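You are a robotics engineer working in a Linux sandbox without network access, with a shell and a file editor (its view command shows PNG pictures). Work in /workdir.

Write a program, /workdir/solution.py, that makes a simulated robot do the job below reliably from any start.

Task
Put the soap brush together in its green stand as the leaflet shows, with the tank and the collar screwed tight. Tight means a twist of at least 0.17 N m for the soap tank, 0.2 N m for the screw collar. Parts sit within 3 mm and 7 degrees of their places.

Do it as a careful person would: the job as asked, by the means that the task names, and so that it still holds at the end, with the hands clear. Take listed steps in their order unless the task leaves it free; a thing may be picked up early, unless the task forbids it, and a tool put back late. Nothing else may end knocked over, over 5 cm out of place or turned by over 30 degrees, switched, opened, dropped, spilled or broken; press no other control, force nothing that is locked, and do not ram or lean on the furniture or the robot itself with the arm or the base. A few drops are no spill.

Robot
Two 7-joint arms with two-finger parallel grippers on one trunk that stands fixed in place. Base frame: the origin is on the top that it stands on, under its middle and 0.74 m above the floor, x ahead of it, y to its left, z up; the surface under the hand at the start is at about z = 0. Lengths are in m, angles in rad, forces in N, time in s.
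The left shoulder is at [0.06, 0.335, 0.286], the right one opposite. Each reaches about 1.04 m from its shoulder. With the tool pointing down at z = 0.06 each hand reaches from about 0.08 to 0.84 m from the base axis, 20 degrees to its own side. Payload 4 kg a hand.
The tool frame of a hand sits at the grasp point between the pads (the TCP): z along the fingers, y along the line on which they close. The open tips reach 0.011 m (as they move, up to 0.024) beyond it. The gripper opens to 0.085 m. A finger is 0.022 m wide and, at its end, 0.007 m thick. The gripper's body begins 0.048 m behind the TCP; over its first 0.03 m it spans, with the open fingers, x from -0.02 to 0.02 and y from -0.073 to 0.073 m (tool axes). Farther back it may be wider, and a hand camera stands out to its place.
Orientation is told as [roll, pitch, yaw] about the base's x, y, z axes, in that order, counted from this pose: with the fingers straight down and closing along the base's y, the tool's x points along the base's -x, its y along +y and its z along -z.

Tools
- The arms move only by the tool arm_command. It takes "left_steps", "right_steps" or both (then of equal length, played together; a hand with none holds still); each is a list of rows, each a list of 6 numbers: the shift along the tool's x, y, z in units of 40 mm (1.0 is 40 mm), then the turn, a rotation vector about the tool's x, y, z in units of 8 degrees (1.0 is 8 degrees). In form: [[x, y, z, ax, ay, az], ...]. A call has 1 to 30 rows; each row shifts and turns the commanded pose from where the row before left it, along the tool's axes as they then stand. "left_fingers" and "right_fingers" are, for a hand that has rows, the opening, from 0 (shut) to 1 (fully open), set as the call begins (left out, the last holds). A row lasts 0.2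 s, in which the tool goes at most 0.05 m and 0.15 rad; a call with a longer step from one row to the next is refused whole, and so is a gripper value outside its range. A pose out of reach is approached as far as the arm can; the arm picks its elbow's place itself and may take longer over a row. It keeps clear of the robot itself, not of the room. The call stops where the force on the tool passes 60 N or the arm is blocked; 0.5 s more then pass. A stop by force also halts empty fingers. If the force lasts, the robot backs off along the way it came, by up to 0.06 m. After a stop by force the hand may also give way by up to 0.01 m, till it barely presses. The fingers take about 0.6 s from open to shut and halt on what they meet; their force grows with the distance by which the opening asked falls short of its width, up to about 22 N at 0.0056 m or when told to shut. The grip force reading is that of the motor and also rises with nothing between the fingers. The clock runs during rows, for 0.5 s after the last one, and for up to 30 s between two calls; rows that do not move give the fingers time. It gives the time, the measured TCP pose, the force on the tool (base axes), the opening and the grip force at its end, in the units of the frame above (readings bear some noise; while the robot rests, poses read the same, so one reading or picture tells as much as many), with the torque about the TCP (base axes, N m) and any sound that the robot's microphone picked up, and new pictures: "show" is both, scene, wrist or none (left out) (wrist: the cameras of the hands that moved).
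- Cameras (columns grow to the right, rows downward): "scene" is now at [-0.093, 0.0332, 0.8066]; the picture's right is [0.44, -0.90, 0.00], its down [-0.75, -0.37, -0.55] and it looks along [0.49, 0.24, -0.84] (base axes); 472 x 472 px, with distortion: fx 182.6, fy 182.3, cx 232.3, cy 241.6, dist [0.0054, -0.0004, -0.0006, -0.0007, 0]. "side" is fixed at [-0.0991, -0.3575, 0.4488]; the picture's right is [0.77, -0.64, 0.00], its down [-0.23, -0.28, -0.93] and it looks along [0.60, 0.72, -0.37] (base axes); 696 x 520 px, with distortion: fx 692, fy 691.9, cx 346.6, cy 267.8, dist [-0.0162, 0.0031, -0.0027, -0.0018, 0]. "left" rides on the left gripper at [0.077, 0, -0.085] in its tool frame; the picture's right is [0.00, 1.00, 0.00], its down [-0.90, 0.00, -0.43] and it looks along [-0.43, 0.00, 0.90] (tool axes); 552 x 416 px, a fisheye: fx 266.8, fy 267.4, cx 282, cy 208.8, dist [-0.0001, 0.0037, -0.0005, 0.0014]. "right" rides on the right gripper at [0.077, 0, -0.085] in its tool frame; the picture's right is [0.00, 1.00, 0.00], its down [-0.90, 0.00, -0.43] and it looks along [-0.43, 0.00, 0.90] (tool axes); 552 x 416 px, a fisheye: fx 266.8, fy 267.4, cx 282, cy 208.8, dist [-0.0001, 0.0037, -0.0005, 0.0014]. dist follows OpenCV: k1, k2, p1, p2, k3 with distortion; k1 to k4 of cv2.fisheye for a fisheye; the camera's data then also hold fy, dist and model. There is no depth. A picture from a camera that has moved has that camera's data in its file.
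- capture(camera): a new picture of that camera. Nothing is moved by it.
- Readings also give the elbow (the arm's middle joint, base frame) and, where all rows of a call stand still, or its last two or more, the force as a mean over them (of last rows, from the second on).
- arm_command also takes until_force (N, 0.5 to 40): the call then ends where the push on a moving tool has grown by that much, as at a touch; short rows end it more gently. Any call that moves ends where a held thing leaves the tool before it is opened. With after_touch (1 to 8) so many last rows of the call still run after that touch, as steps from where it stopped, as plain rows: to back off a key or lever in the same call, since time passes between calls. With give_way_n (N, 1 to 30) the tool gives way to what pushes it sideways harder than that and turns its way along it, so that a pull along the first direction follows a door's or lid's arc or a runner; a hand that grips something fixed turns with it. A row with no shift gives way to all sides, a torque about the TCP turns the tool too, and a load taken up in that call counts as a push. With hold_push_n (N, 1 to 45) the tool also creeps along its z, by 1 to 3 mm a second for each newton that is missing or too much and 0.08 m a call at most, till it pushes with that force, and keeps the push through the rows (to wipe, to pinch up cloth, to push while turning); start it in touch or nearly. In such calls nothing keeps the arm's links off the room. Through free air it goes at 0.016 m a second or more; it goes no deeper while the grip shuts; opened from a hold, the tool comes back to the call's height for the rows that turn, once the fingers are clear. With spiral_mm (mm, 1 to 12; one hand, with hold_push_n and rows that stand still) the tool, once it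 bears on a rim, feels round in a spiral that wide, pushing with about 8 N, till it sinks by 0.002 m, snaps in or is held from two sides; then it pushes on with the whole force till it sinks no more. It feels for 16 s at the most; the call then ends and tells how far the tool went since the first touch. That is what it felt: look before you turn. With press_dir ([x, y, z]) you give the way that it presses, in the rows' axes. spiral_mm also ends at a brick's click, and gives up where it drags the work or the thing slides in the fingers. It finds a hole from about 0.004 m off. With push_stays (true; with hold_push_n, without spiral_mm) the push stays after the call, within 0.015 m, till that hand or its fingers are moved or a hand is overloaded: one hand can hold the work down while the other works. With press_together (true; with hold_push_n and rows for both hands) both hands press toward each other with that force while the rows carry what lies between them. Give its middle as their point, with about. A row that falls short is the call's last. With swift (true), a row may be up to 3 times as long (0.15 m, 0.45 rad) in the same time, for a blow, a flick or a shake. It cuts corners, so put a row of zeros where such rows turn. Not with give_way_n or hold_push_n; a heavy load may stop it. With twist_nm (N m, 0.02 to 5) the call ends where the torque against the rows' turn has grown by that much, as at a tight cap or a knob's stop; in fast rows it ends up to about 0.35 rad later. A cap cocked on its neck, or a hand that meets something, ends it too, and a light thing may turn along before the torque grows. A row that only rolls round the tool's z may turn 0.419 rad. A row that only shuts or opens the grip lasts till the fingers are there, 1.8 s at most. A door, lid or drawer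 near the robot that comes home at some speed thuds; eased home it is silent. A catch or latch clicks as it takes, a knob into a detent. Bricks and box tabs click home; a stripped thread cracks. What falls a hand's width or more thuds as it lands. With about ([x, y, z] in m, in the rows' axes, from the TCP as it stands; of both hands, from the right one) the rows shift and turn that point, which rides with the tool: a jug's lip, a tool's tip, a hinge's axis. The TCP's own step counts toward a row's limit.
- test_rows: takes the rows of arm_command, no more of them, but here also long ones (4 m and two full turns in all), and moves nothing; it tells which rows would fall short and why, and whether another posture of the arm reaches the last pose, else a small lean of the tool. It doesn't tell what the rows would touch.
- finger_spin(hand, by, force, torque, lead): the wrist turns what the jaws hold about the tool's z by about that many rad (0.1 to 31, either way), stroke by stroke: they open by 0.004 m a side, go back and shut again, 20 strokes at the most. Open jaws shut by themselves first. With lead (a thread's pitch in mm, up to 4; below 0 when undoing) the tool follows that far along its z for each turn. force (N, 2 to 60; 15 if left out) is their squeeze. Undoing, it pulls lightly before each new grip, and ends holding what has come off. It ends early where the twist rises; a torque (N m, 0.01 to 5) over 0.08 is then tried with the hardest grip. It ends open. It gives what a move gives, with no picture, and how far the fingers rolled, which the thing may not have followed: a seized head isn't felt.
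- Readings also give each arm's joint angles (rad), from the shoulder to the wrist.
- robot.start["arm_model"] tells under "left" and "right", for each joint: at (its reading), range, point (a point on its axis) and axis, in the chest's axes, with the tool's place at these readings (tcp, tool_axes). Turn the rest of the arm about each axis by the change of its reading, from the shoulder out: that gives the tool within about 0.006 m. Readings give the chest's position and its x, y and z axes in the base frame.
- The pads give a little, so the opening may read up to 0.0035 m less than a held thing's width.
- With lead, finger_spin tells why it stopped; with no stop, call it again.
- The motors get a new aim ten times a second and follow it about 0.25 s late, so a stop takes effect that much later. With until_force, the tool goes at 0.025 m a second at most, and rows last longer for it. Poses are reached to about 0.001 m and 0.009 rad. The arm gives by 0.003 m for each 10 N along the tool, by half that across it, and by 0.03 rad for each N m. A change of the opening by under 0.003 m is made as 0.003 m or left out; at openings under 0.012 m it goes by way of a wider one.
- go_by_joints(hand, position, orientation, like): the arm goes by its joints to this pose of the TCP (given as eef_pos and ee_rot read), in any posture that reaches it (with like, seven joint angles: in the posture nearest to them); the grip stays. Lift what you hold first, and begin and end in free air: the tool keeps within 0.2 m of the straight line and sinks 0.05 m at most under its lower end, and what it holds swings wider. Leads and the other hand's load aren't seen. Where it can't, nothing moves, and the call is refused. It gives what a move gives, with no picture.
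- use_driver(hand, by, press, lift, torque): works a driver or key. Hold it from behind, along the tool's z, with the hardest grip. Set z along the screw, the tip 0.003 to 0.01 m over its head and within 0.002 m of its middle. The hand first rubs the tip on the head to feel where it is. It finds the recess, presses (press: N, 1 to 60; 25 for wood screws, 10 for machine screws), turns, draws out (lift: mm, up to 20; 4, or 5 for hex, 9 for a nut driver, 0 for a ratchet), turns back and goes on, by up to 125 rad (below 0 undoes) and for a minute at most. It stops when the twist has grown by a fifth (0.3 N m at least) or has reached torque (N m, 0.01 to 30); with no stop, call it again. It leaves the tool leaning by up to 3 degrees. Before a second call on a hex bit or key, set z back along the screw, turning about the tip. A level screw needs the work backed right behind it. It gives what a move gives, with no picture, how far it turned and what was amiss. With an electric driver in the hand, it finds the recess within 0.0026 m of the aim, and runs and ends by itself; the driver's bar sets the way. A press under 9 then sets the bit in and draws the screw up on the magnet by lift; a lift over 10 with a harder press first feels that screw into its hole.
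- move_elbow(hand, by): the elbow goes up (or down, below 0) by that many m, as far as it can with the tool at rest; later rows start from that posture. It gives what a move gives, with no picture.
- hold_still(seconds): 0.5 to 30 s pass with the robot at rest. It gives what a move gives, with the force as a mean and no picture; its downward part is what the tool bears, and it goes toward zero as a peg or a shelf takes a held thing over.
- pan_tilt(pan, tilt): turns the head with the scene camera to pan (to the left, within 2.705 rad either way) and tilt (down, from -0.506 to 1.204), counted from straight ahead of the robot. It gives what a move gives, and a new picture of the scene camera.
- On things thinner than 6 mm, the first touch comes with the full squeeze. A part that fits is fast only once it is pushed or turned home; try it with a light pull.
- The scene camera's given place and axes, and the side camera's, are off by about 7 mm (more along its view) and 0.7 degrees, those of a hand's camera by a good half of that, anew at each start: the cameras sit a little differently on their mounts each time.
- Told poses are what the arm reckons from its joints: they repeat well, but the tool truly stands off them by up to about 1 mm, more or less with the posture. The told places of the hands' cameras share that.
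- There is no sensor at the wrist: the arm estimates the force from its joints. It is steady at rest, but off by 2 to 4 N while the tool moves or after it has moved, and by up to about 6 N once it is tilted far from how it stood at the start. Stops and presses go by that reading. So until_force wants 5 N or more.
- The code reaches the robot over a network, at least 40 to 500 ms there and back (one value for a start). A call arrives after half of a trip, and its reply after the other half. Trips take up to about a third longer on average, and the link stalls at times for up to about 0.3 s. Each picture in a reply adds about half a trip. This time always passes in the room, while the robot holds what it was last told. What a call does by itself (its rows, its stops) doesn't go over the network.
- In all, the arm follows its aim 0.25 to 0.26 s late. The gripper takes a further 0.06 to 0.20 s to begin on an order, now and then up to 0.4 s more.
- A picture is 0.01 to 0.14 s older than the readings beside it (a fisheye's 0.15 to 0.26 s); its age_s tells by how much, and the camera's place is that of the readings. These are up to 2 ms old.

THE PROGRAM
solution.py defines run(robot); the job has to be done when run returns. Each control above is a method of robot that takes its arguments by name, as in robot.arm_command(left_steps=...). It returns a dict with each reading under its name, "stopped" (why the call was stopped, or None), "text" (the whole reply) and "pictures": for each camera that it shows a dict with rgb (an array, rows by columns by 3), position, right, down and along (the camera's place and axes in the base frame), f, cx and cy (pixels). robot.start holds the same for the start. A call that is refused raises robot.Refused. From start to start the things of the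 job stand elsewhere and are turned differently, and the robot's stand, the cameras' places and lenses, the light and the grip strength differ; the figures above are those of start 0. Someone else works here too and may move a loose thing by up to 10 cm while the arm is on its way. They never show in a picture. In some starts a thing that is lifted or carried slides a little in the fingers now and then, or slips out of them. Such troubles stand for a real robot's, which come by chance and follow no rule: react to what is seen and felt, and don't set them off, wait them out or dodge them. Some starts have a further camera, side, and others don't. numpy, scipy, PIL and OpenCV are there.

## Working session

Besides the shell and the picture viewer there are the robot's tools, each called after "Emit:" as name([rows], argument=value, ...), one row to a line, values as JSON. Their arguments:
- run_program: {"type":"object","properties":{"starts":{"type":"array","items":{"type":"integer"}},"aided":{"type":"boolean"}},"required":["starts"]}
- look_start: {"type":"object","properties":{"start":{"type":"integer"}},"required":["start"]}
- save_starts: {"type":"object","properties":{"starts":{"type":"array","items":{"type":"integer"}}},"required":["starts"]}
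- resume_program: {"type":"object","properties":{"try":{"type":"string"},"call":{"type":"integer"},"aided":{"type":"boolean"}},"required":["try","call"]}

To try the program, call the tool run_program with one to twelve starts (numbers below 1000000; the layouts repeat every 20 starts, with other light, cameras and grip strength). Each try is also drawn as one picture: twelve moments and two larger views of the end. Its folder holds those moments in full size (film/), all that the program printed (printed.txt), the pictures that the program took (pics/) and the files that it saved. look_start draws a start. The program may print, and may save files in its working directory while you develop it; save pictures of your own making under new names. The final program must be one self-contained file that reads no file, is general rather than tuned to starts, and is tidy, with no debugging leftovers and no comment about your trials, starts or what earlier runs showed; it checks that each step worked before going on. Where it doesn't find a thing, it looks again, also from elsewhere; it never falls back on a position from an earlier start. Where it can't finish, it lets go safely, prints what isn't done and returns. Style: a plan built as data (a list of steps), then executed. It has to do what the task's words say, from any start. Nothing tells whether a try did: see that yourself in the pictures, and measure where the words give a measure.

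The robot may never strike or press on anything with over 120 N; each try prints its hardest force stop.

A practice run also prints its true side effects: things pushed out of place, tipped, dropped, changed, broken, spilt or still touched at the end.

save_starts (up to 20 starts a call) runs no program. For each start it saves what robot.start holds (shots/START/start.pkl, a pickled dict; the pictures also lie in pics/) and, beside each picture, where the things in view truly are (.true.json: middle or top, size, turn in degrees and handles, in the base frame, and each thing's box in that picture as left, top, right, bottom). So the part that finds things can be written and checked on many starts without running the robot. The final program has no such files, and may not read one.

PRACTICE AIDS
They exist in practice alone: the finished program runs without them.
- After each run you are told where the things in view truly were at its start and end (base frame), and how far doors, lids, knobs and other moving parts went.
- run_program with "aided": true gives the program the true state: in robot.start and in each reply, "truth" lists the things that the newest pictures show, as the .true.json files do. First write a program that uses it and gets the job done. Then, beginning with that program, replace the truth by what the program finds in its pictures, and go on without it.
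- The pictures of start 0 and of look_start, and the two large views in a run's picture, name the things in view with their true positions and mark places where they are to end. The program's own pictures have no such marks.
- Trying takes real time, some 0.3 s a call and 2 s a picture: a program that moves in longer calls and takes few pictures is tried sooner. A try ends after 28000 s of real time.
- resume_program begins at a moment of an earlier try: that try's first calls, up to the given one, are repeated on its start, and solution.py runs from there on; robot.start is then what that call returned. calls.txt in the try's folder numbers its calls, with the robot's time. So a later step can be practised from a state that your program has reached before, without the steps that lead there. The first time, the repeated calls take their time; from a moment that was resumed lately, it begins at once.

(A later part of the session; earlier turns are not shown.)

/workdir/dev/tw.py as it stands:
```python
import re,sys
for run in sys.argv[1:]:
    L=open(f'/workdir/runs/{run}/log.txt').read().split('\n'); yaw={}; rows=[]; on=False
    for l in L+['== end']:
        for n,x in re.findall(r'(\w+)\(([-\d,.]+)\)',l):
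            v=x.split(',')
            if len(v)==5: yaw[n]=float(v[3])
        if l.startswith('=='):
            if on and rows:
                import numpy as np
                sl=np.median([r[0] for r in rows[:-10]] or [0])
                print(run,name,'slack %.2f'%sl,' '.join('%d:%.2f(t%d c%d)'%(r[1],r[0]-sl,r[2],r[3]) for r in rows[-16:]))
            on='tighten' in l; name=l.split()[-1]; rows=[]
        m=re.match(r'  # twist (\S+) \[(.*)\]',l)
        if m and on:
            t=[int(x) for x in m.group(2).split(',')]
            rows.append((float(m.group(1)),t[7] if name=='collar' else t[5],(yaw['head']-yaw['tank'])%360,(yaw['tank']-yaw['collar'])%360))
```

Emit:
run_program(starts=[80,81,82,83,84,85,86,87,89,90], aided=true)

```text
start 80: the program ran to its end; ended at 606 s after 340 calls; force stops 0; side effects: none; picture: runs/035_start80/film.png
truly, at the start (base frame, m): brush stand middle [0.35, 0.363, 0.011], turned 145.0 degrees; bristle head middle [0.213, 0.323, 0.019], turned 25.0 degrees; soap valve middle [0.331, 0.054, 0.013], turned -149.0 degrees; pump spring middle [0.197, 0.191, 0.013], turned 69.0 degrees; pump piston middle [0.44, 0.313, 0.014], turned -111.0 degrees; pump button middle [0.383, 0.204, 0.01], turned 48.0 degrees; soap tank middle [0.409, 0.106, 0.026], turned -127.0 degrees; screw collar middle [0.305, 0.244, 0.007], turned -36.0 degrees; caddy divider middle [0.328, -0.143, 0.081], turned 0.0 degrees; plate hoop middle [0.328, -0.173, 0.052], turned -90.0 degrees; garlic dip middle [0.494, 0.595, 0.024], turned -90.0 degrees; olive slice middle [0.411, 0.56, 0.021], turned -90.0 degrees; serving board middle [0.429, 0.56, 0.005], turned -90.0 degrees; pesto dip middle [0.534, 0.525, 0.024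], turned -90.0 degrees; plate hoop middle [0.328, -0.203, 0.052], turned -90.0 degrees; salami slice middle [0.329, 0.56, 0.021], turned -90.0 degrees
truly, at the end (base frame, m): brush stand middle [0.35, 0.363, 0.011], turned 145.0 degrees; bristle head middle [0.348, 0.364, 0.025], turned 10.0 degrees; soap valve middle [0.348, 0.363, 0.047], turned -103.0 degrees; pump spring middle [0.348, 0.364, 0.063], turned 131.0 degrees; pump piston middle [0.349, 0.364, 0.08], turned -109.0 degrees; pump button middle [0.349, 0.364, 0.096], turned 76.0 degrees; soap tank middle [0.348, 0.364, 0.06], turned -94.0 degrees; screw collar middle [0.348, 0.364, 0.086], turned -35.0 degrees; plate hoop middle [0.328, -0.323, 0.052], turned -90.0 degrees; salami slice middle [0.329, 0.56, 0.021], turned -90.0 degrees; plate hoop middle [0.328, -0.293, 0.052], turned -90.0 degrees; drainer base middle [0.373, -0.525, 0.016], turned -90.0 degrees; olive slice middle [0.411, 0.56, 0.021], turned -90.0 degrees; plate hoop middle [0.328, -0.263, 0.052], turned -90.0 degrees; garlic dip middle [0.494, 0.595, 0.024], turned -90.0 degrees; serving board middle [0.429, 0.56, 0.005], turned -90.0 degrees
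58 Setback: the soap tank is not where it stood.
340 The brush is put together and screwed tight.
340 t=606 wall=1088

start 81: the program ran to its end; ended at 533 s after 275 calls; force stops 0; side effects: none; picture: runs/035_start81/film.png
truly, at the start (base frame, m): brush stand middle [0.356, 0.03, 0.011], turned 89.0 degrees; bristle head middle [0.363, 0.286, 0.019], turned 152.0 degrees; soap valve middle [0.434, 0.127, 0.013], turned -74.0 degrees; pump spring middle [0.233, 0.137, 0.013], turned -22.0 degrees; pump piston middle [0.391, 0.127, 0.014], turned 34.0 degrees; pump button middle [0.264, 0.062, 0.01], turned -56.0 degrees; soap tank middle [0.199, -0.014, 0.026], turned 46.0 degrees; screw collar middle [0.397, -0.071, 0.007], turned -70.0 degrees; caddy divider middle [0.328, -0.193, 0.081], turned 0.0 degrees; plate hoop middle [0.328, -0.223, 0.052], turned -90.0 degrees; plate hoop middle [0.328, -0.253, 0.052], turned -90.0 degrees; plate hoop middle [0.328, -0.283, 0.052], turned -90.0 degrees; leaflet middle [0.611, 0.09, 0.133], turned -89.0 degrees; pesto dip middle [0.534, 0.475, 0.024], turned -90.0 degrees; short rail middle [0.458, -0.285, 0.005], turned -90.0 degrees; plate hoop middle [0.328, -0.313, 0.052], turned -90.0 degrees
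truly, at the end (base frame, m): brush stand middle [0.356, 0.03, 0.011], turned 89.0 degrees; bristle head middle [0.354, 0.03, 0.025], turned 122.0 degrees; soap valve middle [0.354, 0.03, 0.047], turned -86.0 degrees; pump spring middle [0.353, 0.03, 0.063], turned -19.0 degrees; pump piston middle [0.354, 0.03, 0.08], turned 22.0 degrees; pump button middle [0.354, 0.03, 0.096], turned -58.0 degrees; soap tank middle [0.354, 0.03, 0.06], turned 77.0 degrees; screw collar middle [0.354, 0.03, 0.086], turned -83.0 degrees; plate hoop middle [0.328, -0.373, 0.052], turned -90.0 degrees; plate hoop middle [0.328, -0.343, 0.052], turned -90.0 degrees; plate hoop middle [0.328, -0.313, 0.052], turned -90.0 degrees; plate hoop middle [0.328, -0.283, 0.052], turned -90.0 degrees; salami slice middle [0.329, 0.51, 0.021], turned -90.0 degrees; drainer base middle [0.373, -0.575, 0.016], turned -90.0 degrees; olive slice middle [0.411, 0.51, 0.021], turned -90.0 degrees; plate hoop middle [0.328, -0.253, 0.052], turned -90.0 degrees
275 The brush is put together and screwed tight.
275 t=533 wall=978

start 82: the program ran to its end; ended at 701 s after 369 calls; force stops 0; side effects: sb head is still touched; sb collar is still touched; picture: runs/035_start82/film.png
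truly, at the start (base frame, m): brush stand middle [0.22, 0.286, 0.011], turned 130.0 degrees; bristle head middle [0.313, 0.113, 0.019], turned 70.0 degrees; soap valve middle [0.326, 0.222, 0.013], turned 168.0 degrees; pump spring middle [0.458, 0.253, 0.013], turned 158.0 degrees; pump piston middle [0.358, 0.029, 0.014], turned 142.0 degrees; pump button middle [0.228, 0.045, 0.01], turned 50.0 degrees; soap tank middle [0.418, 0.143, 0.026], turned -173.0 degrees; screw collar middle [0.245, -0.106, 0.007], turned -90.0 degrees; garlic dip middle [0.494, 0.545, 0.024], turned -90.0 degrees; pesto dip middle [0.534, 0.475, 0.024], turned -90.0 degrees; olive slice middle [0.411, 0.51, 0.021], turned -90.0 degrees; serving board middle [0.429, 0.51, 0.005], turned -90.0 degrees; salami slice middle [0.329, 0.51, 0.021], turned -90.0 degrees; caddy divider middle [0.328, -0.193, 0.081], turned 0.0 degrees; leaflet middle [0.633, 0.114, 0.133], turned -90.0 degrees; plate hoop middle [0.328, -0.223, 0.052], turned -90.0 degrees
truly, at the end (base frame, m): brush stand middle [0.216, 0.286, 0.011], turned 126.0 degrees; bristle head middle [0.214, 0.285, 0.025], turned 62.0 degrees; soap valve middle [0.214, 0.286, 0.047], turned 155.0 degrees; pump spring middle [0.215, 0.286, 0.063], turned 139.0 degrees; pump piston middle [0.214, 0.285, 0.08], turned 145.0 degrees; pump button middle [0.214, 0.285, 0.096], turned 64.0 degrees; soap tank middle [0.215, 0.285, 0.06], turned 178.0 degrees; screw collar middle [0.215, 0.285, 0.086], turned 31.0 degrees; salami slice middle [0.329, 0.51, 0.021], turned -90.0 degrees; olive slice middle [0.411, 0.51, 0.021], turned -90.0 degrees; serving board middle [0.429, 0.51, 0.005], turned -90.0 degrees; pesto dip middle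 [0.534, 0.475, 0.024], turned -90.0 degrees; garlic dip middle [0.494, 0.545, 0.024], turned -90.0 degrees; leaflet middle [0.633, 0.114, 0.133], turned -90.0 degrees
69 Setback: the right hand fell short of its aim (stopped in row 7 (right hand): the held thing left the tool; the commanded pose is now the measured one).
370 Traceback (most recent call last):
  File "solution.py", line 1732, in run
    try: _run(R)
         ~~~~^^^
  File "solution.py", line 1631, in run
    getattr(job, verb)(part)
    ~~~~~~~~~~~~~~~~~~^^^^^^
  File "solution.py", line 1709, in call
    return f(job, *a)
  File "solution.py", line 1545, in screw
    self.tighten(part, hold)
    ~~~~~~~~~~~~^^^^^^^^^^^^
  File "solution.py", line 1709, in call
    return f(job, *a)
  File "solution.py", line 1579, in tighten
    turner.slide(*turner_pose(part, xy, heading, self.turned[part]), narrow(part))
    ~~~~~~~~~~~~^^^^^^^^^^^^^^^^^^^^^^^^^^^^^^^^^^^^^^^^^^^^^^^^^^^^^^^^^^^^^^^^^^
  File "solution.py", line 857, in slide
    stopped = self.command(rows, opening, **stops)
  File "solution.py", line 835, in command
    self.rig.readings = self.rig.robot.arm_command(**options)
                        ~~~~~~~~~~~~~~~~~~~~~~~~~~^^^^^^^^^^^
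  File "solution.py", line 1678, in call
    if _time.time() - s.t0 > globals().get('CAP', 1200): raise SystemError('wall cap')
                                                         ^^^^^^^^^^^^^^^^^^^^^^^^^^^^^
SystemError: wall cap

370 t=701 wall=1204

start 83: the program ran to its end; ended at 709 s after 339 calls; force stops 0; side effects: sb head is still touched; picture: runs/035_start83/film.png
truly, at the start (base frame, m): brush stand middle [0.364, 0.137, 0.011], turned 129.0 degrees; bristle head middle [0.482, 0.302, 0.019], turned 69.0 degrees; soap valve middle [0.367, 0.303, 0.013], turned -83.0 degrees; pump spring middle [0.269, 0.08, 0.013], turned -114.0 degrees; pump piston middle [0.243, 0.19, 0.014], turned -60.0 degrees; pump button middle [0.443, -0.129, 0.01], turned -62.0 degrees; soap tank middle [0.271, 0.006, 0.026], turned 73.0 degrees; screw collar middle [0.491, 0.196, 0.007], turned 78.0 degrees; olive slice middle [0.411, 0.51, 0.021], turned -90.0 degrees; garlic dip middle [0.494, 0.545, 0.024], turned -90.0 degrees; serving board middle [0.429, 0.51, 0.005], turned -90.0 degrees; pesto dip middle [0.534, 0.475, 0.024], turned -90.0 degrees; salami slice middle [0.329, 0.51, 0.021], turned -90.0 degrees; caddy divider middle [0.328, -0.193, 0.081], turned 0.0 degrees; leaflet middle [0.637, 0.11, 0.133], turned -90.0 degrees; plate hoop middle [0.328, -0.223, 0.052], turned -90.0 degrees
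truly, at the end (base frame, m): brush stand middle [0.365, 0.136, 0.011], turned 129.0 degrees; bristle head middle [0.366, 0.137, 0.025], turned 40.0 degrees; soap valve middle [0.366, 0.138, 0.047], turned -114.0 degrees; pump spring middle [0.367, 0.137, 0.063], turned -113.0 degrees; pump piston middle [0.366, 0.137, 0.08], turned -73.0 degrees; pump button middle [0.366, 0.138, 0.096], turned -35.0 degrees; soap tank middle [0.366, 0.137, 0.06], turned 71.0 degrees; screw collar middle [0.366, 0.137, 0.086], turned 66.0 degrees; leaflet middle [0.637, 0.11, 0.133], turned -90.0 degrees; caddy divider middle [0.328, -0.193, 0.081], turned 0.0 degrees; salami slice middle [0.329, 0.51, 0.021], turned -90.0 degrees; olive slice middle [0.411, 0.51, 0.021], turned -90.0 degrees; plate hoop middle [0.328, -0.223, 0.052], turned -90.0 degrees; garlic dip middle [0.494, 0.545, 0.024], turned -90.0 degrees; serving board middle [0.429, 0.51, 0.005], turned -90.0 degrees; drain bung middle [0.226, -0.22, 0.013], turned -90.0 degrees
62 Setback: the soap tank is not where it stood.
113 Setback: the pump spring has slid in the fingers.
340 Traceback (most recent call last):
  File "solution.py", line 1732, in run
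    try: _run(R)
         ~~~~^^^
  File "solution.py", line 1631, in run
    getattr(job, verb)(part)
    ~~~~~~~~~~~~~~~~~~^^^^^^
  File "solution.py", line 1709, in call
    return f(job, *a)
  File "solution.py", line 1549, in screw
    holder.slide(*back)
    ~~~~~~~~~~~~^^^^^^^
  File "solution.py", line 857, in slide
    stopped = self.command(rows, opening, **stops)
  File "solution.py", line 835, in command
    self.rig.readings = self.rig.robot.arm_command(**options)
                        ~~~~~~~~~~~~~~~~~~~~~~~~~~^^^^^^^^^^^
  File "solution.py", line 1678, in call
    if _time.time() - s.t0 > globals().get('CAP', 1200): raise SystemError('wall cap')
                                                         ^^^^^^^^^^^^^^^^^^^^^^^^^^^^^
SystemError: wall cap

340 t=709 wall=1205

start 84: the program ran to its end; ended at 540 s after 314 calls; force stops 0; side effects: none; picture: runs/035_start84/film.png
truly, at the start (base frame, m): brush stand middle [0.27, 0.118, 0.011], turned 27.0 degrees; bristle head middle [0.379, 0.408, 0.019], turned 62.0 degrees; soap valve middle [0.221, 0.345, 0.013], turned -18.0 degrees; pump spring middle [0.156, 0.234, 0.013], turned 108.0 degrees; pump piston middle [0.319, 0.243, 0.014], turned 102.0 degrees; pump button middle [0.361, 0.135, 0.01], turned -84.0 degrees; soap tank middle [0.381, 0.275, 0.026], turned 74.0 degrees; screw collar middle [0.465, 0.099, 0.007], turned 15.0 degrees; caddy divider middle [0.328, -0.093, 0.081], turned 0.0 degrees; plate hoop middle [0.328, -0.123, 0.052], turned -90.0 degrees; plate hoop middle [0.328, -0.153, 0.052], turned -90.0 degrees; garlic dip middle [0.494, 0.645, 0.024], turned -90.0 degrees; olive slice middle [0.411, 0.61, 0.021], turned -90.0 degrees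; plate hoop middle [0.328, -0.183, 0.052], turned -90.0 degrees; pesto dip middle [0.534, 0.575, 0.024], turned -90.0 degrees; serving board middle [0.429, 0.61, 0.005], turned -90.0 degrees
truly, at the end (base frame, m): brush stand middle [0.27, 0.118, 0.011], turned 27.0 degrees; bristle head middle [0.269, 0.117, 0.025], turned 2.0 degrees; soap valve middle [0.268, 0.117, 0.047], turned -33.0 degrees; pump spring middle [0.268, 0.117, 0.063], turned 100.0 degrees; pump piston middle [0.269, 0.117, 0.08], turned 112.0 degrees; pump button middle [0.269, 0.118, 0.096], turned -70.0 degrees; soap tank middle [0.269, 0.117, 0.06], turned 74.0 degrees; screw collar middle [0.269, 0.117, 0.086], turned 14.0 degrees; salami slice middle [0.329, 0.61, 0.021], turned -90.0 degrees; olive slice middle [0.411, 0.61, 0.021], turned -90.0 degrees; drainer base middle [0.373, -0.475, 0.016], turned -90.0 degrees; plate hoop middle [0.328, -0.273, 0.052], turned -90.0 degrees; serving board middle [0.429, 0.61, 0.005], turned -90.0 degrees; garlic dip middle [0.494, 0.645, 0.024], turned -90.0 degrees; plate hoop middle [0.328, -0.243, 0.052], turned -90.0 degrees; pesto dip middle [0.534, 0.575, 0.024], turned -90.0 degrees
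314 The brush is put together and screwed tight.
314 t=540 wall=1080

start 85: the program ran to its end; ended at 682 s after 292 calls; force stops 0; side effects: sb head is still touched; sb collar is still touched; picture: runs/035_start85/film.png
truly, at the start (base frame, m): brush stand middle [0.194, 0.067, 0.011], turned -75.0 degrees; bristle head middle [0.331, 0.272, 0.019], turned 37.0 degrees; soap valve middle [0.206, 0.195, 0.013], turned 69.0 degrees; pump spring middle [0.375, 0.148, 0.013], turned 133.0 degrees; pump piston middle [0.507, 0.273, 0.014], turned 105.0 degrees; pump button middle [0.475, 0.173, 0.01], turned -105.0 degrees; soap tank middle [0.272, -0.083, 0.026], turned -35.0 degrees; screw collar middle [0.284, 0.16, 0.007], turned -135.0 degrees; garlic dip middle [0.494, 0.545, 0.024], turned -90.0 degrees; caddy divider middle [0.328, -0.193, 0.081], turned 0.0 degrees; pesto dip middle [0.534, 0.475, 0.024], turned -90.0 degrees; olive slice middle [0.411, 0.51, 0.021], turned -90.0 degrees; serving board middle [0.429, 0.51, 0.005], turned -90.0 degrees; plate hoop middle [0.328, -0.223, 0.052], turned -90.0 degrees; leaflet middle [0.637, 0.11, 0.133], turned -90.0 degrees; plate hoop middle [0.328, -0.253, 0.052], turned -90.0 degrees
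truly, at the end (base frame, m): brush stand middle [0.194, 0.067, 0.011], turned -75.0 degrees; bristle head middle [0.193, 0.067, 0.025], turned -7.0 degrees; soap valve middle [0.193, 0.067, 0.046], turned 73.0 degrees; pump spring middle [0.193, 0.067, 0.063], turned 151.0 degrees; pump piston middle [0.194, 0.067, 0.08], turned 138.0 degrees; pump button middle [0.194, 0.067, 0.096], turned -150.0 degrees; soap tank middle [0.193, 0.067, 0.06], turned -19.0 degrees; screw collar middle [0.193, 0.067, 0.086], turned -113.0 degrees; drain bung middle [0.226, -0.22, 0.013], turned -90.0 degrees; caddy divider middle [0.328, -0.193, 0.081], turned 0.0 degrees; plate hoop middle [0.328, -0.223, 0.052], turned -90.0 degrees; plate hoop middle [0.328, -0.253, 0.052], turned -90.0 degrees; hoop holder middle [0.328, -0.283, 0.026], turned -90.0 degrees; plate hoop middle [0.328, -0.283, 0.052], turned -90.0 degrees; plate hoop middle [0.328, -0.313, 0.052], turned -90.0 degrees; leaflet middle [0.637, 0.11, 0.133], turned -90.0 degrees
139 Setback: the soap tank binds before it is down.
293 Traceback (most recent call last):
  File "solution.py", line 1732, in run
    try: _run(R)
         ~~~~^^^
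  File "solution.py", line 1631, in run
    getattr(job, verb)(part)
    ~~~~~~~~~~~~~~~~~~^^^^^^
  File "solution.py", line 1709, in call
    return f(job, *a)
  File "solution.py", line 1545, in screw
    self.tighten(part, hold)
    ~~~~~~~~~~~~^^^^^^^^^^^^
  File "solution.py", line 1709, in call
    return f(job, *a)
  File "solution.py", line 1585, in tighten
    turner.slide(position - 0.5 * MM * UP, axes, None if rolled else part.grip, twist_nm=0.6)
    ~~~~~~~~~~~~^^^^^^^^^^^^^^^^^^^^^^^^^^^^^^^^^^^^^^^^^^^^^^^^^^^^^^^^^^^^^^^^^^^^^^^^^^^^^
  File "solution.py", line 857, in slide
    stopped = self.command(rows, opening, **stops)
  File "solution.py", line 835, in command
    self.rig.readings = self.rig.robot.arm_command(**options)
                        ~~~~~~~~~~~~~~~~~~~~~~~~~~^^^^^^^^^^^
  File "solution.py", line 1678, in call
    if _time.time() - s.t0 > globals().get('CAP', 1200): raise SystemError('wall cap')
                                                         ^^^^^^^^^^^^^^^^^^^^^^^^^^^^^
SystemError: wall cap

293 t=682 wall=1203

start 86: the program ran to its end; ended at 680 s after 359 calls; force stops 0; side effects: sb head is still touched; sb collar is still touched; picture: runs/035_start86/film.png
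truly, at the start (base frame, m): brush stand middle [0.376, 0.261, 0.011], turned -146.0 degrees; bristle head middle [0.384, 0.135, 0.019], turned 70.0 degrees; soap valve middle [0.547, 0.413, 0.013], turned 152.0 degrees; pump spring middle [0.262, 0.09, 0.013], turned -19.0 degrees; pump piston middle [0.32, 0.063, 0.014], turned 144.0 degrees; pump button middle [0.4, 0.048, 0.01], turned 111.0 degrees; soap tank middle [0.15, 0.225, 0.026], turned 86.0 degrees; screw collar middle [0.252, 0.27, 0.007], turned 9.0 degrees; olive slice middle [0.411, 0.56, 0.021], turned -90.0 degrees; garlic dip middle [0.494, 0.595, 0.024], turned -90.0 degrees; serving board middle [0.429, 0.56, 0.005], turned -90.0 degrees; caddy divider middle [0.328, -0.143, 0.081], turned 0.0 degrees; pesto dip middle [0.534, 0.525, 0.024], turned -90.0 degrees; salami slice middle [0.329, 0.56, 0.021], turned -90.0 degrees; plate hoop middle [0.328, -0.173, 0.052], turned -90.0 degrees; plate hoop middle [0.328, -0.203, 0.052], turned -90.0 degrees
truly, at the end (base frame, m): brush stand middle [0.376, 0.261, 0.011], turned -146.0 degrees; bristle head middle [0.376, 0.26, 0.025], turned 94.0 degrees; soap valve middle [0.375, 0.261, 0.047], turned 127.0 degrees; pump spring middle [0.375, 0.261, 0.063], turned 32.0 degrees; pump piston middle [0.375, 0.261, 0.08], turned 137.0 degrees; pump button middle [0.375, 0.261, 0.096], turned 125.0 degrees; soap tank middle [0.375, 0.26, 0.06], turned 80.0 degrees; screw collar middle [0.375, 0.261, 0.086], turned -21.0 degrees; leaflet middle [0.599, 0.14, 0.133], turned -86.0 degrees; olive slice middle [0.411, 0.56, 0.021], turned -90.0 degrees; salami slice middle [0.329, 0.56, 0.021], turned -90.0 degrees; serving board middle [0.429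, 0.56, 0.005], turned -90.0 degrees; pesto dip middle [0.534, 0.525, 0.024], turned -90.0 degrees; garlic dip middle [0.494, 0.595, 0.024], turned -90.0 degrees; caddy divider middle [0.328, -0.143, 0.081], turned 0.0 degrees; plate hoop middle [0.328, -0.173, 0.052], turned -90.0 degrees
69 Setback: the pump spring has slid in the fingers.
126 Setback: the soap tank has slid in the fingers.
156 Setback: the soap tank has slid in the fingers.
360 Traceback (most recent call last):
  File "solution.py", line 1732, in run
    try: _run(R)
         ~~~~^^^
  File "solution.py", line 1631, in run
    getattr(job, verb)(part)
    ~~~~~~~~~~~~~~~~~~^^^^^^
  File "solution.py", line 1709, in call
    return f(job, *a)
  File "solution.py", line 1545, in screw
    self.tighten(part, hold)
    ~~~~~~~~~~~~^^^^^^^^^^^^
  File "solution.py", line 1709, in call
    return f(job, *a)
  File "solution.py", line 1591, in tighten
    if self.feels(holder, np.mean(slack[-5:]) + part.tight + spare):
       ~~~~~~~~~~^^^^^^^^^^^^^^^^^^^^^^^^^^^^^^^^^^^^^^^^^^^^^^^^^^
  File "solution.py", line 1601, in feels
    self.rig.readings = self.rig.robot.hold_still(seconds=0.5)
                        ~~~~~~~~~~~~~~~~~~~~~~~~~^^^^^^^^^^^^^
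  File "solution.py", line 1678, in call
    if _time.time() - s.t0 > globals().get('CAP', 1200): raise SystemError('wall cap')
                                                         ^^^^^^^^^^^^^^^^^^^^^^^^^^^^^
SystemError: wall cap

360 t=680 wall=1200

start 87: the program ran to its end; ended at 659 s after 337 calls; force stops 0; side effects: none; picture: runs/035_start87/film.png
truly, at the start (base frame, m): brush stand middle [0.151, 0.018, 0.011], turned -176.0 degrees; bristle head middle [0.362, 0.094, 0.019], turned 46.0 degrees; soap valve middle [0.322, 0.285, 0.013], turned -150.0 degrees; pump spring middle [0.448, 0.137, 0.013], turned -73.0 degrees; pump piston middle [0.36, 0.258, 0.014], turned -84.0 degrees; pump button middle [0.277, -0.026, 0.01], turned 101.0 degrees; soap tank middle [0.416, -0.012, 0.026], turned -8.0 degrees; screw collar middle [0.368, 0.187, 0.007], turned -66.0 degrees; pesto dip middle [0.534, 0.475, 0.024], turned -90.0 degrees; olive slice middle [0.411, 0.51, 0.021], turned -90.0 degrees; garlic dip middle [0.494, 0.545, 0.024], turned -90.0 degrees; serving board middle [0.429, 0.51, 0.005], turned -90.0 degrees; salami slice middle [0.329, 0.51, 0.021], turned -90.0 degrees; caddy divider middle [0.328, -0.193, 0.081], turned 0.0 degrees; leaflet middle [0.599, 0.064, 0.133], turned -84.0 degrees; plate hoop middle [0.328, -0.223, 0.052], turned -90.0 degrees
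truly, at the end (base frame, m): brush stand middle [0.151, 0.018, 0.011], turned -176.0 degrees; bristle head middle [0.15, 0.018, 0.025], turned 16.0 degrees; soap valve middle [0.15, 0.018, 0.047], turned 151.0 degrees; pump spring middle [0.15, 0.017, 0.063], turned -116.0 degrees; pump piston middle [0.15, 0.018, 0.08], turned -142.0 degrees; pump button middle [0.15, 0.017, 0.096], turned 113.0 degrees; soap tank middle [0.15, 0.018, 0.06], turned -37.0 degrees; screw collar middle [0.15, 0.018, 0.086], turned -124.0 degrees; plate hoop middle [0.328, -0.373, 0.052], turned -90.0 degrees; plate hoop middle [0.328, -0.343, 0.052], turned -90.0 degrees; plate hoop middle [0.328, -0.313, 0.052], turned -90.0 degrees; plate hoop middle [0.328, -0.283, 0.052], turned -90.0 degrees; salami slice middle [0.329, 0.51, 0.021], turned -90.0 degrees; drainer base middle [0.373, -0.575, 0.016], turned -90.0 degrees; olive slice middle [0.411, 0.51, 0.021], turned -90.0 degrees; plate hoop middle [0.328, -0.253, 0.052], turned -90.0 degrees
201 Setback: the screw collar is not where it stood.
337 The brush is put together and screwed tight.
337 t=658 wall=1193

start 89: the program ran to its end; ended at 543 s after 291 calls; force stops 0; side effects: none; picture: runs/035_start89/film.png
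truly, at the start (base frame, m): brush stand middle [0.414, 0.328, 0.011], turned -69.0 degrees; bristle head middle [0.395, 0.111, 0.019], turned -11.0 degrees; soap valve middle [0.404, 0.04, 0.013], turned -152.0 degrees; pump spring middle [0.146, 0.204, 0.013], turned 0.0 degrees; pump piston middle [0.203, 0.141, 0.014], turned -123.0 degrees; pump button middle [0.405, 0.192, 0.01], turned -44.0 degrees; soap tank middle [0.276, -0.022, 0.026], turned -45.0 degrees; screw collar middle [0.315, 0.117, 0.007], turned 80.0 degrees; garlic dip middle [0.494, 0.595, 0.024], turned -90.0 degrees; olive slice middle [0.411, 0.56, 0.021], turned -90.0 degrees; serving board middle [0.429, 0.56, 0.005], turned -90.0 degrees; pesto dip middle [0.534, 0.525, 0.024], turned -90.0 degrees; caddy divider middle [0.328, -0.143, 0.081], turned 0.0 degrees; salami slice middle [0.329, 0.56, 0.021], turned -90.0 degrees; leaflet middle [0.619, 0.11, 0.133], turned -91.0 degrees; plate hoop middle [0.328, -0.173, 0.052], turned -90.0 degrees
truly, at the end (base frame, m): brush stand middle [0.414, 0.328, 0.011], turned -69.0 degrees; bristle head middle [0.415, 0.329, 0.025], turned 18.0 degrees; soap valve middle [0.415, 0.329, 0.047], turned -105.0 degrees; pump piston middle [0.416, 0.329, 0.08], turned -141.0 degrees; pump button middle [0.416, 0.329, 0.096], turned -31.0 degrees; soap tank middle [0.415, 0.329, 0.06], turned 14.0 degrees; screw collar middle [0.415, 0.329, 0.086], turned 98.0 degrees; plate hoop middle [0.328, -0.323, 0.052], turned -90.0 degrees; salami slice middle [0.329, 0.56, 0.021], turned -90.0 degrees; plate hoop middle [0.328, -0.293, 0.052], turned -90.0 degrees; drainer base middle [0.373, -0.525, 0.016], turned -90.0 degrees; olive slice middle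 [0.411, 0.56, 0.021], turned -90.0 degrees; plate hoop middle [0.328, -0.263, 0.052], turned -90.0 degrees; serving board middle [0.429, 0.56, 0.005], turned -90.0 degrees; garlic dip middle [0.494, 0.595, 0.024], turned -90.0 degrees; plate hoop middle [0.328, -0.233, 0.052], turned -90.0 degrees
291 The brush is put together and screwed tight.
291 t=543 wall=979

start 90: the program ran to its end; ended at 531 s after 296 calls; force stops 0; side effects: none; picture: runs/035_start90/film.png
truly, at the start (base frame, m): brush stand middle [0.13, 0.03, 0.011], turned -154.0 degrees; bristle head middle [0.416, 0.122, 0.019], turned -32.0 degrees; soap valve middle [0.456, 0.221, 0.013], turned 148.0 degrees; pump spring middle [0.476, 0.071, 0.013], turned -177.0 degrees; pump piston middle [0.355, -0.059, 0.014], turned 76.0 degrees; pump button middle [0.428, -0.017, 0.01], turned -179.0 degrees; soap tank middle [0.273, -0.045, 0.026], turned 156.0 degrees; screw collar middle [0.247, 0.115, 0.007], turned -80.0 degrees; caddy divider middle [0.328, -0.193, 0.081], turned 0.0 degrees; plate hoop middle [0.328, -0.223, 0.052], turned -90.0 degrees; plate hoop middle [0.328, -0.253, 0.052], turned -90.0 degrees; leaflet middle [0.637, 0.11, 0.133], turned -90.0 degrees; plate hoop middle [0.328, -0.283, 0.052], turned -90.0 degrees; plate hoop middle [0.328, -0.313, 0.052], turned -90.0 degrees; short rail middle [0.458, -0.285, 0.005], turned -90.0 degrees; short rail middle [0.51, -0.285, 0.005], turned -90.0 degrees
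truly, at the end (base frame, m): brush stand middle [0.13, 0.032, 0.011], turned -154.0 degrees; bristle head middle [0.129, 0.032, 0.025], turned -81.0 degrees; soap valve middle [0.129, 0.032, 0.047], turned 83.0 degrees; pump spring middle [0.128, 0.033, 0.063], turned 113.0 degrees; pump piston middle [0.128, 0.033, 0.08], turned 54.0 degrees; pump button middle [0.129, 0.032, 0.096], turned -151.0 degrees; soap tank middle [0.129, 0.032, 0.06], turned 140.0 degrees; screw collar middle [0.129, 0.032, 0.086], turned -94.0 degrees; plate hoop middle [0.328, -0.373, 0.052], turned -90.0 degrees; plate hoop middle [0.328, -0.343, 0.052], turned -90.0 degrees; plate hoop middle [0.328, -0.313, 0.052], turned -90.0 degrees; plate hoop middle [0.328, -0.283, 0.052], turned -90.0 degrees; salami slice middle [0.329, 0.51, 0.021], turned -90.0 degrees; drainer base middle [0.373, -0.575, 0.016], turned -90.0 degrees; olive slice middle [0.411, 0.51, 0.021], turned -90.0 degrees; long rail middle [0.226, -0.41, 0.005], turned -90.0 degrees
296 The brush is put together and screwed tight.
296 t=531 wall=1030
```

```bash
cd /workdir && sed -i "s/'CAP', 1200/'CAP', 4000/" dev/recorder.py && python dev/tw.py 035_start8{0,1,2,3,4,5,6,7,9} 035_start90 | cut -c1-420; grep -n "binds" -B22 -A3 runs/035_start85/log.txt | cut -c1-220
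```

```text
035_start80 tank slack -0.17 678:-0.01(t62 c344) 682:0.00(t67 c339) 687:-0.02(t71 c335) 691:0.00(t76 c330) 691:-0.07(t76 c330) 696:0.04(t80 c326) 700:0.09(t85 c321) 704:0.13(t89 c317) 708:0.20(t93 c313) 712:0.27(t97 c309) 717:0.26(t101 c305) 720:0.33(t105 c301) 720:0.26(t105 c301) 724:0.61(t105 c300) 724:0.57(t104 c301) 724:0.64(t104 c301)
035_start80 collar slack -0.28 697:-0.03(t104 c265) 701:-0.04(t104 c269) 706:-0.04(t104 c274) 710:0.00(t104 c278) 715:-0.02(t104 c283) 719:0.01(t104 c287) 723:0.13(t104 c291) 727:0.29(t105 c294) 731:0.39(t105 c298) 735:0.31(t105 c298) 739:0.16(t105 c298) 743:0.11(t104 c299) 747:0.20(t105 c298) 751:0.62(t104 c300) 751:0.56(t105 c300) 751:0.51(t105 c300)
035_start81 tank slack 0.29 682:0.03(t7 c185) 687:0.03(t12 c180) 691:0.04(t16 c176) 691:0.00(t16 c176) 695:0.07(t20 c172) 700:0.09(t25 c167) 704:0.13(t29 c163) 707:0.22(t33 c159) 712:0.22(t37 c155) 716:0.28(t40 c151) 720:0.28(t44 c147) 724:0.30(t45 c146) 728:0.18(t45 c147) 731:0.52(t45 c146) 731:0.51(t45 c146) 731:0.51(t45 c146)
035_start81 collar slack 0.15 686:-0.02(t45 c114) 691:0.00(t45 c118) 691:-0.02(t45 c118) 695:-0.02(t45 c123) 700:0.01(t45 c127) 705:0.00(t45 c132) 709:0.00(t45 c136) 713:-0.02(t45 c141) 718:0.04(t45 c145) 722:0.09(t45 c150) 726:0.22(t45 c154) 730:0.34(t45 c157) 730:0.27(t45 c158) 734:0.46(t45 c160) 734:0.40(t45 c161) 734:0.31(t45 c161)
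035_start82 tank slack -0.13 724:-0.03(t243 c290) 726:0.01(t243 c288) 728:0.07(t243 c286) 730:0.08(t243 c285) 732:0.16(t243 c283) 733:0.07(t243 c281) 735:0.19(t244 c279) 737:0.19(t243 c278) 739:0.14(t243 c276) 740:0.11(t243 c275) 742:0.08(t244 c273) 743:0.31(t243 c272) 745:0.27(t244 c270) 747:0.40(t243 c269) 747:0.38(t243 c269) 747:0.39(t243 c269)
035_start82 collar slack 0.00 378:0.03(t243 c256) 410:0.05(t243 c288) 410:0.03(t243 c288) 442:0.02(t244 c318) 442:-0.00(t243 c319) 473:0.01(t244 c349) 473:0.00(t244 c349) 505:0.03(t244 c21) 505:0.00(t244 c21) 536:-0.05(t244 c52) 536:-0.10(t244 c52) 567:0.00(t244 c84) 567:-0.02(t244 c84) 599:0.01(t244 c115) 599:-0.01(t244 c115) 630:-0.01(t244 c147)
035_start83 tank slack -0.05 677:-0.05(t285 c37) 682:0.00(t290 c32) 686:-0.02(t294 c28) 691:0.03(t299 c23) 691:-0.05(t300 c23) 695:-0.04(t303 c19) 699:0.03(t307 c15) 704:0.06(t311 c11) 708:0.15(t316 c6) 712:0.17(t320 c2) 716:0.20(t321 c1) 720:0.22(t325 c357) 724:0.20(t329 c353) 727:0.81(t329 c352) 727:0.79(t329 c352) 727:0.76(t329 c352)
035_start83 collar slack 0.17 686:0.01(t329 c319) 691:0.06(t329 c323) 691:0.02(t329 c323) 695:0.08(t329 c328) 700:0.05(t329 c332) 704:0.05(t329 c337) 709:0.06(t329 c341) 713:0.11(t329 c346) 718:0.09(t329 c350) 722:0.13(t329 c354) 726:0.28(t329 c358) 730:0.39(t329 c2) 730:0.29(t329 c2) 734:0.51(t329 c4) 734:0.40(t329 c6) 734:0.34(t329 c6)
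035_start84 tank slack -0.42 668:0.04(t236 c111) 673:0.07(t241 c106) 677:0.06(t245 c102) 682:0.07(t250 c97) 686:0.05(t254 c93) 691:0.05(t259 c88) 691:0.04(t259 c88) 695:0.15(t263 c84) 700:0.23(t266 c80) 704:0.28(t271 c75) 708:0.31(t275 c71) 712:0.39(t279 c67) 712:0.36(t279 c67) 716:0.42(t283 c63) 716:0.43(t283 c63) 716:0.44(t283 c63)
035_start84 collar slack 0.06 691:0.12(t283 c18) 691:0.10(t283 c18) 695:0.18(t283 c23) 700:0.17(t283 c27) 704:0.16(t283 c32) 709:0.17(t283 c36) 713:0.19(t283 c41) 718:0.19(t283 c45) 718:0.15(t283 c45) 722:0.24(t283 c50) 726:0.36(t283 c53) 730:0.46(t284 c56) 734:0.46(t288 c56) 738:0.62(t288 c59) 738:0.53(t288 c59) 738:0.44(t288 c60)
035_start85 tank slack 0.00 0:-0.27(t12 c115) 63:-0.04(t75 c52) 63:-0.08(t75 c52) 126:0.25(t132 c355) 126:0.18(t132 c355) 126:0.16(t132 c355)
035_start85 tank slack -0.26 677:-0.11(t324 c163) 681:-0.10(t328 c159) 686:-0.08(t333 c154) 690:0.03(t337 c150) 690:0.02(t338 c150) 695:0.03(t341 c146) 699:0.09(t346 c141) 703:0.12(t350 c137) 707:0.16(t354 c133) 711:0.17(t358 c129) 715:0.26(t2 c125) 720:0.28(t6 c121) 724:0.30(t11 c116) 727:0.49(t12 c114) 727:0.47(t12 c114) 727:0.48(t12 c114)
035_start85 collar slack 0.05 316:0.06(t12 c87) 316:0.02(t12 c87) 379:0.05(t12 c151) 379:0.01(t12 c150) 442:0.02(t12 c214) 442:-0.01(t12 c214) 506:0.17(t12 c277) 506:0.15(t12 c277) 568:0.10(t12 c339) 568:0.07(t12 c339) 632:0.11(t12 c43) 632:0.09(t12 c43) 669:0.02(t12 c80) 673:0.02(t12 c84) 678:0.03(t12 c89) 683:0.08(t12 c94)
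035_start86 tank slack -0.55 686:0.01(t338 c112) 691:-0.02(t343 c107) 691:-0.02(t343 c107) 695:-0.01(t347 c103) 699:0.06(t351 c99) 704:0.12(t356 c94) 708:0.15(t0 c90) 712:0.21(t4 c86) 716:0.27(t7 c82) 720:0.26(t11 c78) 724:0.29(t13 c76) 728:0.17(t14 c76) 732:0.27(t14 c75) 735:0.40(t14 c72) 735:0.39(t14 c72) 735:0.39(t14 c72)
035_start86 collar slack -0.57 696:0.01(t14 c63) 700:-0.01(t14 c68) 705:0.01(t14 c72) 709:0.00(t14 c77) 714:0.02(t14 c81) 718:0.03(t13 c86) 722:0.08(t13 c90) 726:0.21(t13 c94) 730:0.25(t14 c95) 734:0.19(t13 c96) 739:0.12(t13 c96) 743:0.32(t14 c98) 746:0.42(t14 c100) 746:0.32(t14 c100) 746:0.25(t14 c101) 750:0.48(t14 c101)
035_start87 tank slack -0.08 673:-0.09(t7 c76) 678:-0.12(t12 c71) 682:-0.18(t16 c67) 687:-0.16(t21 c62) 691:-0.17(t26 c57) 691:-0.20(t26 c57) 696:-0.11(t30 c53) 700:-0.05(t34 c49) 704:-0.03(t39 c44) 709:0.02(t42 c40) 713:0.06(t46 c36) 717:0.11(t50 c32) 720:0.28(t53 c29) 724:0.42(t54 c28) 724:0.40(t54 c28) 724:0.42(t54 c28)
035_start87 collar slack -0.53 700:0.01(t54 c51) 705:0.00(t54 c56) 709:0.01(t54 c60) 713:0.03(t54 c65) 718:0.02(t54 c69) 722:0.03(t54 c73) 726:0.21(t53 c77) 730:0.31(t53 c81) 734:0.38(t54 c82) 738:0.33(t54 c82) 742:0.20(t53 c83) 746:0.43(t54 c84) 746:0.34(t54 c84) 749:0.54(t53 c87) 749:0.45(t53 c87) 749:0.37(t53 c87)
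035_start89 tank slack 0.58 677:0.03(t320 c338) 682:0.03(t325 c333) 687:0.05(t330 c328) 691:0.07(t334 c324) 691:-0.01(t334 c324) 695:-0.05(t338 c320) 700:0.01(t343 c315) 704:0.05(t347 c311) 708:0.13(t351 c307) 712:0.14(t354 c303) 716:0.22(t358 c299) 719:0.20(t1 c296) 723:0.24(t3 c294) 727:0.50(t4 c293) 727:0.51(t4 c293) 727:0.43(t4 c293)
035_start89 collar slack 0.39 692:0.03(t4 c235) 692:-0.01(t4 c235) 697:0.04(t4 c240) 701:0.04(t4 c244) 706:0.05(t4 c249) 710:0.02(t4 c253) 714:0.00(t4 c257) 719:0.04(t4 c262) 723:0.14(t4 c266) 727:0.28(t3 c270) 731:0.31(t3 c273) 735:0.18(t3 c273) 739:0.24(t3 c273) 742:0.50(t3 c277) 742:0.39(t3 c277) 742:0.34(t3 c277)
035_start90 tank slack 0.66 668:0.08(t88 c272) 673:0.10(t92 c268) 677:0.10(t97 c263) 682:0.10(t101 c259) 686:0.08(t106 c254) 690:0.09(t110 c250) 690:0.07(t110 c250) 695:0.13(t115 c245) 699:0.18(t120 c240) 704:0.21(t124 c236) 708:0.28(t128 c232) 712:0.31(t132 c228) 716:0.36(t135 c224) 720:0.38(t139 c220) 720:0.38(t139 c220) 720:0.39(t139 c220)
035_start90 collar slack -0.15 723:0.10(t139 c224) 727:0.24(t139 c228) 731:0.37(t140 c230) 734:0.41(t140 c233) 734:0.31(t140 c233) 738:0.30(t140 c233) 743:0.25(t140 c233) 747:0.13(t139 c234) 751:0.23(t140 c233) 751:0.01(t139 c233) 755:0.33(t140 c233) 759:0.30(t140 c233) 763:0.18(t139 c234) 767:0.42(t140 c234) 767:0.38(t140 c234) 767:0.31(t140 c234)
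185-126 t272 arm r 2 fingers=0.913 329.9 -479.7 340.1 r -0.002 -0.004 1.738 F -0.4 1.2 0.8 Tz -0.06 w 0.0781 0.0 q3 0.19   
186-127 t276 go_ r 0  405.5 -302.8 343.1 r 0.012 -0.002 -3.021 F -0.1 1.7 -0.6 Tz 0.08 w 0.0774 0.1 q3 0.091   
187-128 t280 go_ r 0  362.3 -94.2 342.7 r 0.002 -0.01 -1.496 F -0.1 2.0 0.6 Tz 0.04 w 0.0774 0.0 q3 0.024   
188-129 t284 go_ r 0  195.1 66.9 340.3 r -0.002 -0.003 0.023 F -0.7 1.9 0.3 Tz 0.11 w 0.0774 0.2 q3 -0.079   
189-130 t286 go_ r 0  195.7 66.7 168.6 r 0.0 0.002 0.03 F -0.2 1.7 0.1 Tz 0.07 w 0.0781 0.0 q3 -0.051   
190-131 PIC right screw soap tank wall 326 
191-  # fit_stacked soap tank [ 0.2 -0.9  0. ] 0.69 0.68
192-132 t288 arm r 1  195.5 67.7 128.9 r 0.0 0.002 0.03 F 0.0 0.6 -0.5 Tz 0.08 w 0.0781 0.1 q3 -0.021   
193-133 t291 arm r 3 force=8 fingers=0.772 195.3 66.9 88.6 r 0.0 0.002 0.03 F -0.5 0.0 -1.2 Tz 0.11 w 0.0656 0.1 q3 -0.03   
194-== tighten soap tank
195-134 t293 arm r 2 fingers=0.772 195.3 67.2 89.0 r 0.002 0.002 0.03 F -0.4 0.1 -1.1 Tz 0.11 w 0.0656 0.0 q3 -0.03   
196-  # twist -0.27 [0, 0, 0, 0, 0, 0]
197-135 t297 arm r 9 nm=0.6 fingers=0 194.9 67.1 88.6 r 0.0 0.002 -1.072 F 0.3 1.8 1.5 Tz 0.12 w 0.0518 39.8 q3 0.269   piston(195,68,80,135,0) tank(195,68,66,-83,0)
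198-  # twist -0.04 [0, 0, 0, 0, 0, 63]
199-136 t300 arm r 9 fingers=0.772 194.9 67.3 88.5 r 0.005 -0.002 0.026 F 0.3 1.5 0.4 Tz 0.03 w 0.0659 0.1 q3 -0.019   
200-  # twist -0.08 [0, 0, 0, 0, 0, 63]
201-137 t304 arm r 9 nm=0.6 fingers=0 195.0 67.1 88.2 r 0.0 0.0 -1.066 F 0.4 1.6 -0.2 Tz 0.2 w 0.0509 38.6 q3 0.276   spring(195,68,63,148,0) piston(195,68,80,134,0) tank(195,68,65,-140,0)
202-  # twist 0.25 [0, 0, 0, 0, 0, 126]
203-138 t306 hol r 0 seconds=0.5 195.0 67.2 88.2 r 0.0 -0.002 -1.068 F 0.4 1.2 -0.3 Tz 0.15 w 0.0509 38.1 q3 0.278   piston(196,68,80,135,0)
204-  # twist 0.18 [0, 0, 0, 0, 0, 126]
205-139 t307 hol r 0 seconds=0.5 195.0 67.2 88.2 r 0.0 -0.002 -1.068 F 0.5 1.2 -0.4 Tz 0.14 w 0.0509 38.2 q3 0.278   
206-  # twist 0.16 [0, 0, 0, 0, 0, 126]
207:PRINT Setback: the soap tank binds before it is down.
208-== let_go 
209-140 t309 arm r 2 fingers=0.764 195.1 67.2 88.2 r 0.0 -0.002 -1.077 F 1.1 1.7 -0.5 Tz -0.02 w 0.0653 0.2 q3 0.279   head(194,68,25,-8,0) spring(195,68,63,149,0) piston(195,68,80,135,0)
210-141 t313 arm r 3 force=20 194.9 66.7 169.9 r 0.0 -0.002 -1.077 F 1.0 1.4 -1.6 Tz 0.01 w 0.0653 0.0 q3 0.332   head(195,68,25,-8,0)
```

```bash
cd /workdir && for r in 83 86; do grep -n "slid in" -B9 runs/035_start$r/log.txt | cut -c1-200; done; grep -h "misfit" runs/035_*/log.txt | awk '{print $3}' | sort -n | tail -22 | tr '\n' ' '
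```

```text
153-  # check_loose [1.7 2.6 0. ]
154-108 t234 arm l 1  271.1 82.1 62.7 r -0.002 0.0 -2.356 F -1.8 0.6 1.7 Tz 0.01 w 0.0391 0.1 q3 0.016   
155-109 t236 arm l 2 force=8 fingers=0.316 270.5 83.0 36.6 r -0.002 0.0 -2.356 F -0.4 1.1 1.8 Tz 0.04 w 0.0274 0.1 q3 0.016   
156-110 t238 arm l 2 fingers=0 270.7 83.0 36.8 r -0.002 0.0 -2.356 F -0.3 1.1 1.9 Tz 0.04 w 0.0129 21.7 q3 0.014   spring(268,81,13,-113,0)
157-111 t239 arm l 2  270.4 82.9 112.2 r 0.0 0.0 -2.356 F -0.5 2.9 -1.7 Tz 0.12 w 0.0129 21.7 q3 0.031   spring(268,81,89,-113,0)
158-== insert pump spring
159-112 t241 arm l 4  345.1 100.9 125.3 r 0.0 -0.004 -2.096 F -2.0 1.9 -0.8 Tz 0.0 w 0.0129 21.5 q3 0.117   spring(343,98,102,-98,0)
160-113 PIC left insert pump spring wall 241 spring(344,98,102,-99,0)
161-  # misfit 1.283
162:PRINT Setback: the pump spring has slid in the fingers.
90-64 PIC left pick pump spring wall 126 
91-  # check_loose [-0.9 -0.5  0. ]
92-65 t123 arm l 2 force=8 fingers=0.316 261.5 89.5 36.5 r -0.002 -0.003 -3.14 F 1.4 0.1 0.9 Tz -0.12 w 0.0272 0.0 q3 -0.017   
93-66 t124 arm l 2 fingers=0 261.5 89.6 36.4 r -0.002 -0.005 -3.14 F 1.3 0.1 0.8 Tz -0.12 w 0.0127 21.5 q3 -0.017   spring(262,90,13,-20,0)
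94-67 t125 arm l 2  261.1 89.8 111.3 r 0.002 0.0 -3.14 F 1.0 0.9 -0.2 Tz -0.09 w 0.0127 21.5 q3 -0.026   spring(262,90,90,-21,1)
95-== insert pump spring
96-68 t128 arm l 9  342.4 241.1 124.9 r -0.003 0.0 -2.614 F -0.3 0.4 -0.2 Tz -0.07 w 0.0127 21.9 q3 0.166   spring(343,242,104,8,1)
97-69 PIC left insert pump spring wall 137 spring(342,241,104,8,1)
98-  # misfit 1.171
99:PRINT Setback: the pump spring has slid in the fingers.
--
185-121 PIC right pick soap tank wall 249 
186-  # check_loose [-0.2  0.7  0. ]
187-122 t225 arm r 3 force=8 fingers=0.772 149.9 225.4 41.1 r 0.0 0.0 2.878 F 1.8 -0.7 1.6 Tz 0.04 w 0.0655 0.0 q3 0.009   
188-123 t227 arm r 2 fingers=0 149.8 225.1 40.6 r 0.0 0.0 2.878 F 1.9 -0.4 1.4 Tz 0.08 w 0.0507 22.1 q3 0.009   
189-124 t228 arm r 2  150.2 225.0 115.8 r 0.0 0.0 2.878 F 0.7 -0.4 -0.9 Tz -0.03 w 0.0507 22.4 q3 0.014   tank(151,225,101,86,0)
190-== insert soap tank
191-125 t231 arm r 12  342.2 280.6 164.0 r 0.004 0.002 2.621 F 2.6 -0.4 -0.2 Tz -0.02 w 0.0507 22.1 q3 0.082   tank(342,280,145,71,0)
192-126 PIC right insert soap tank wall 264 
193-  # misfit 1.103
194:PRINT Setback: the soap tank has slid in the fingers.
--
228-151 PIC right pick soap tank wall 328 
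229-  # check_loose [-0.7  0.8  0. ]
230-152 t284 arm r 3 force=8 fingers=0.772 289.4 159.7 40.7 r 0.0 0.002 -2.881 F 2.5 0.5 2.0 Tz 0.01 w 0.0655 0.0 q3 -0.01   
231-153 t286 arm r 2 fingers=0 289.5 159.6 40.5 r 0.0 0.002 -2.881 F 2.3 0.6 2.0 Tz 0.01 w 0.0507 21.6 q3 -0.01   
232-154 t287 arm r 2  288.6 159.7 115.9 r 0.0 0.002 -2.881 F 2.6 0.1 0.6 Tz -0.02 w 0.0507 21.5 q3 -0.012   tank(290,160,95,71,0)
233-== insert soap tank
234-155 t289 arm r 8  337.5 251.1 164.3 r 0.0 0.002 -2.881 F 0.9 -0.9 0.1 Tz 0.04 w 0.0507 21.7 q3 -0.003   tank(339,251,144,71,0)
235-156 PIC right insert soap tank wall 343 tank(339,251,143,71,0)
236-  # misfit 1.587
237:PRINT Setback: the soap tank has slid in the fingers.
1.0 1.0 1.0 1.0 1.0 1.0 1.0 1.0 1.0 1.0 1.0 1.013 1.013 1.051 1.057 1.058 1.061 1.062 1.103 1.171 1.283 1.587 
```

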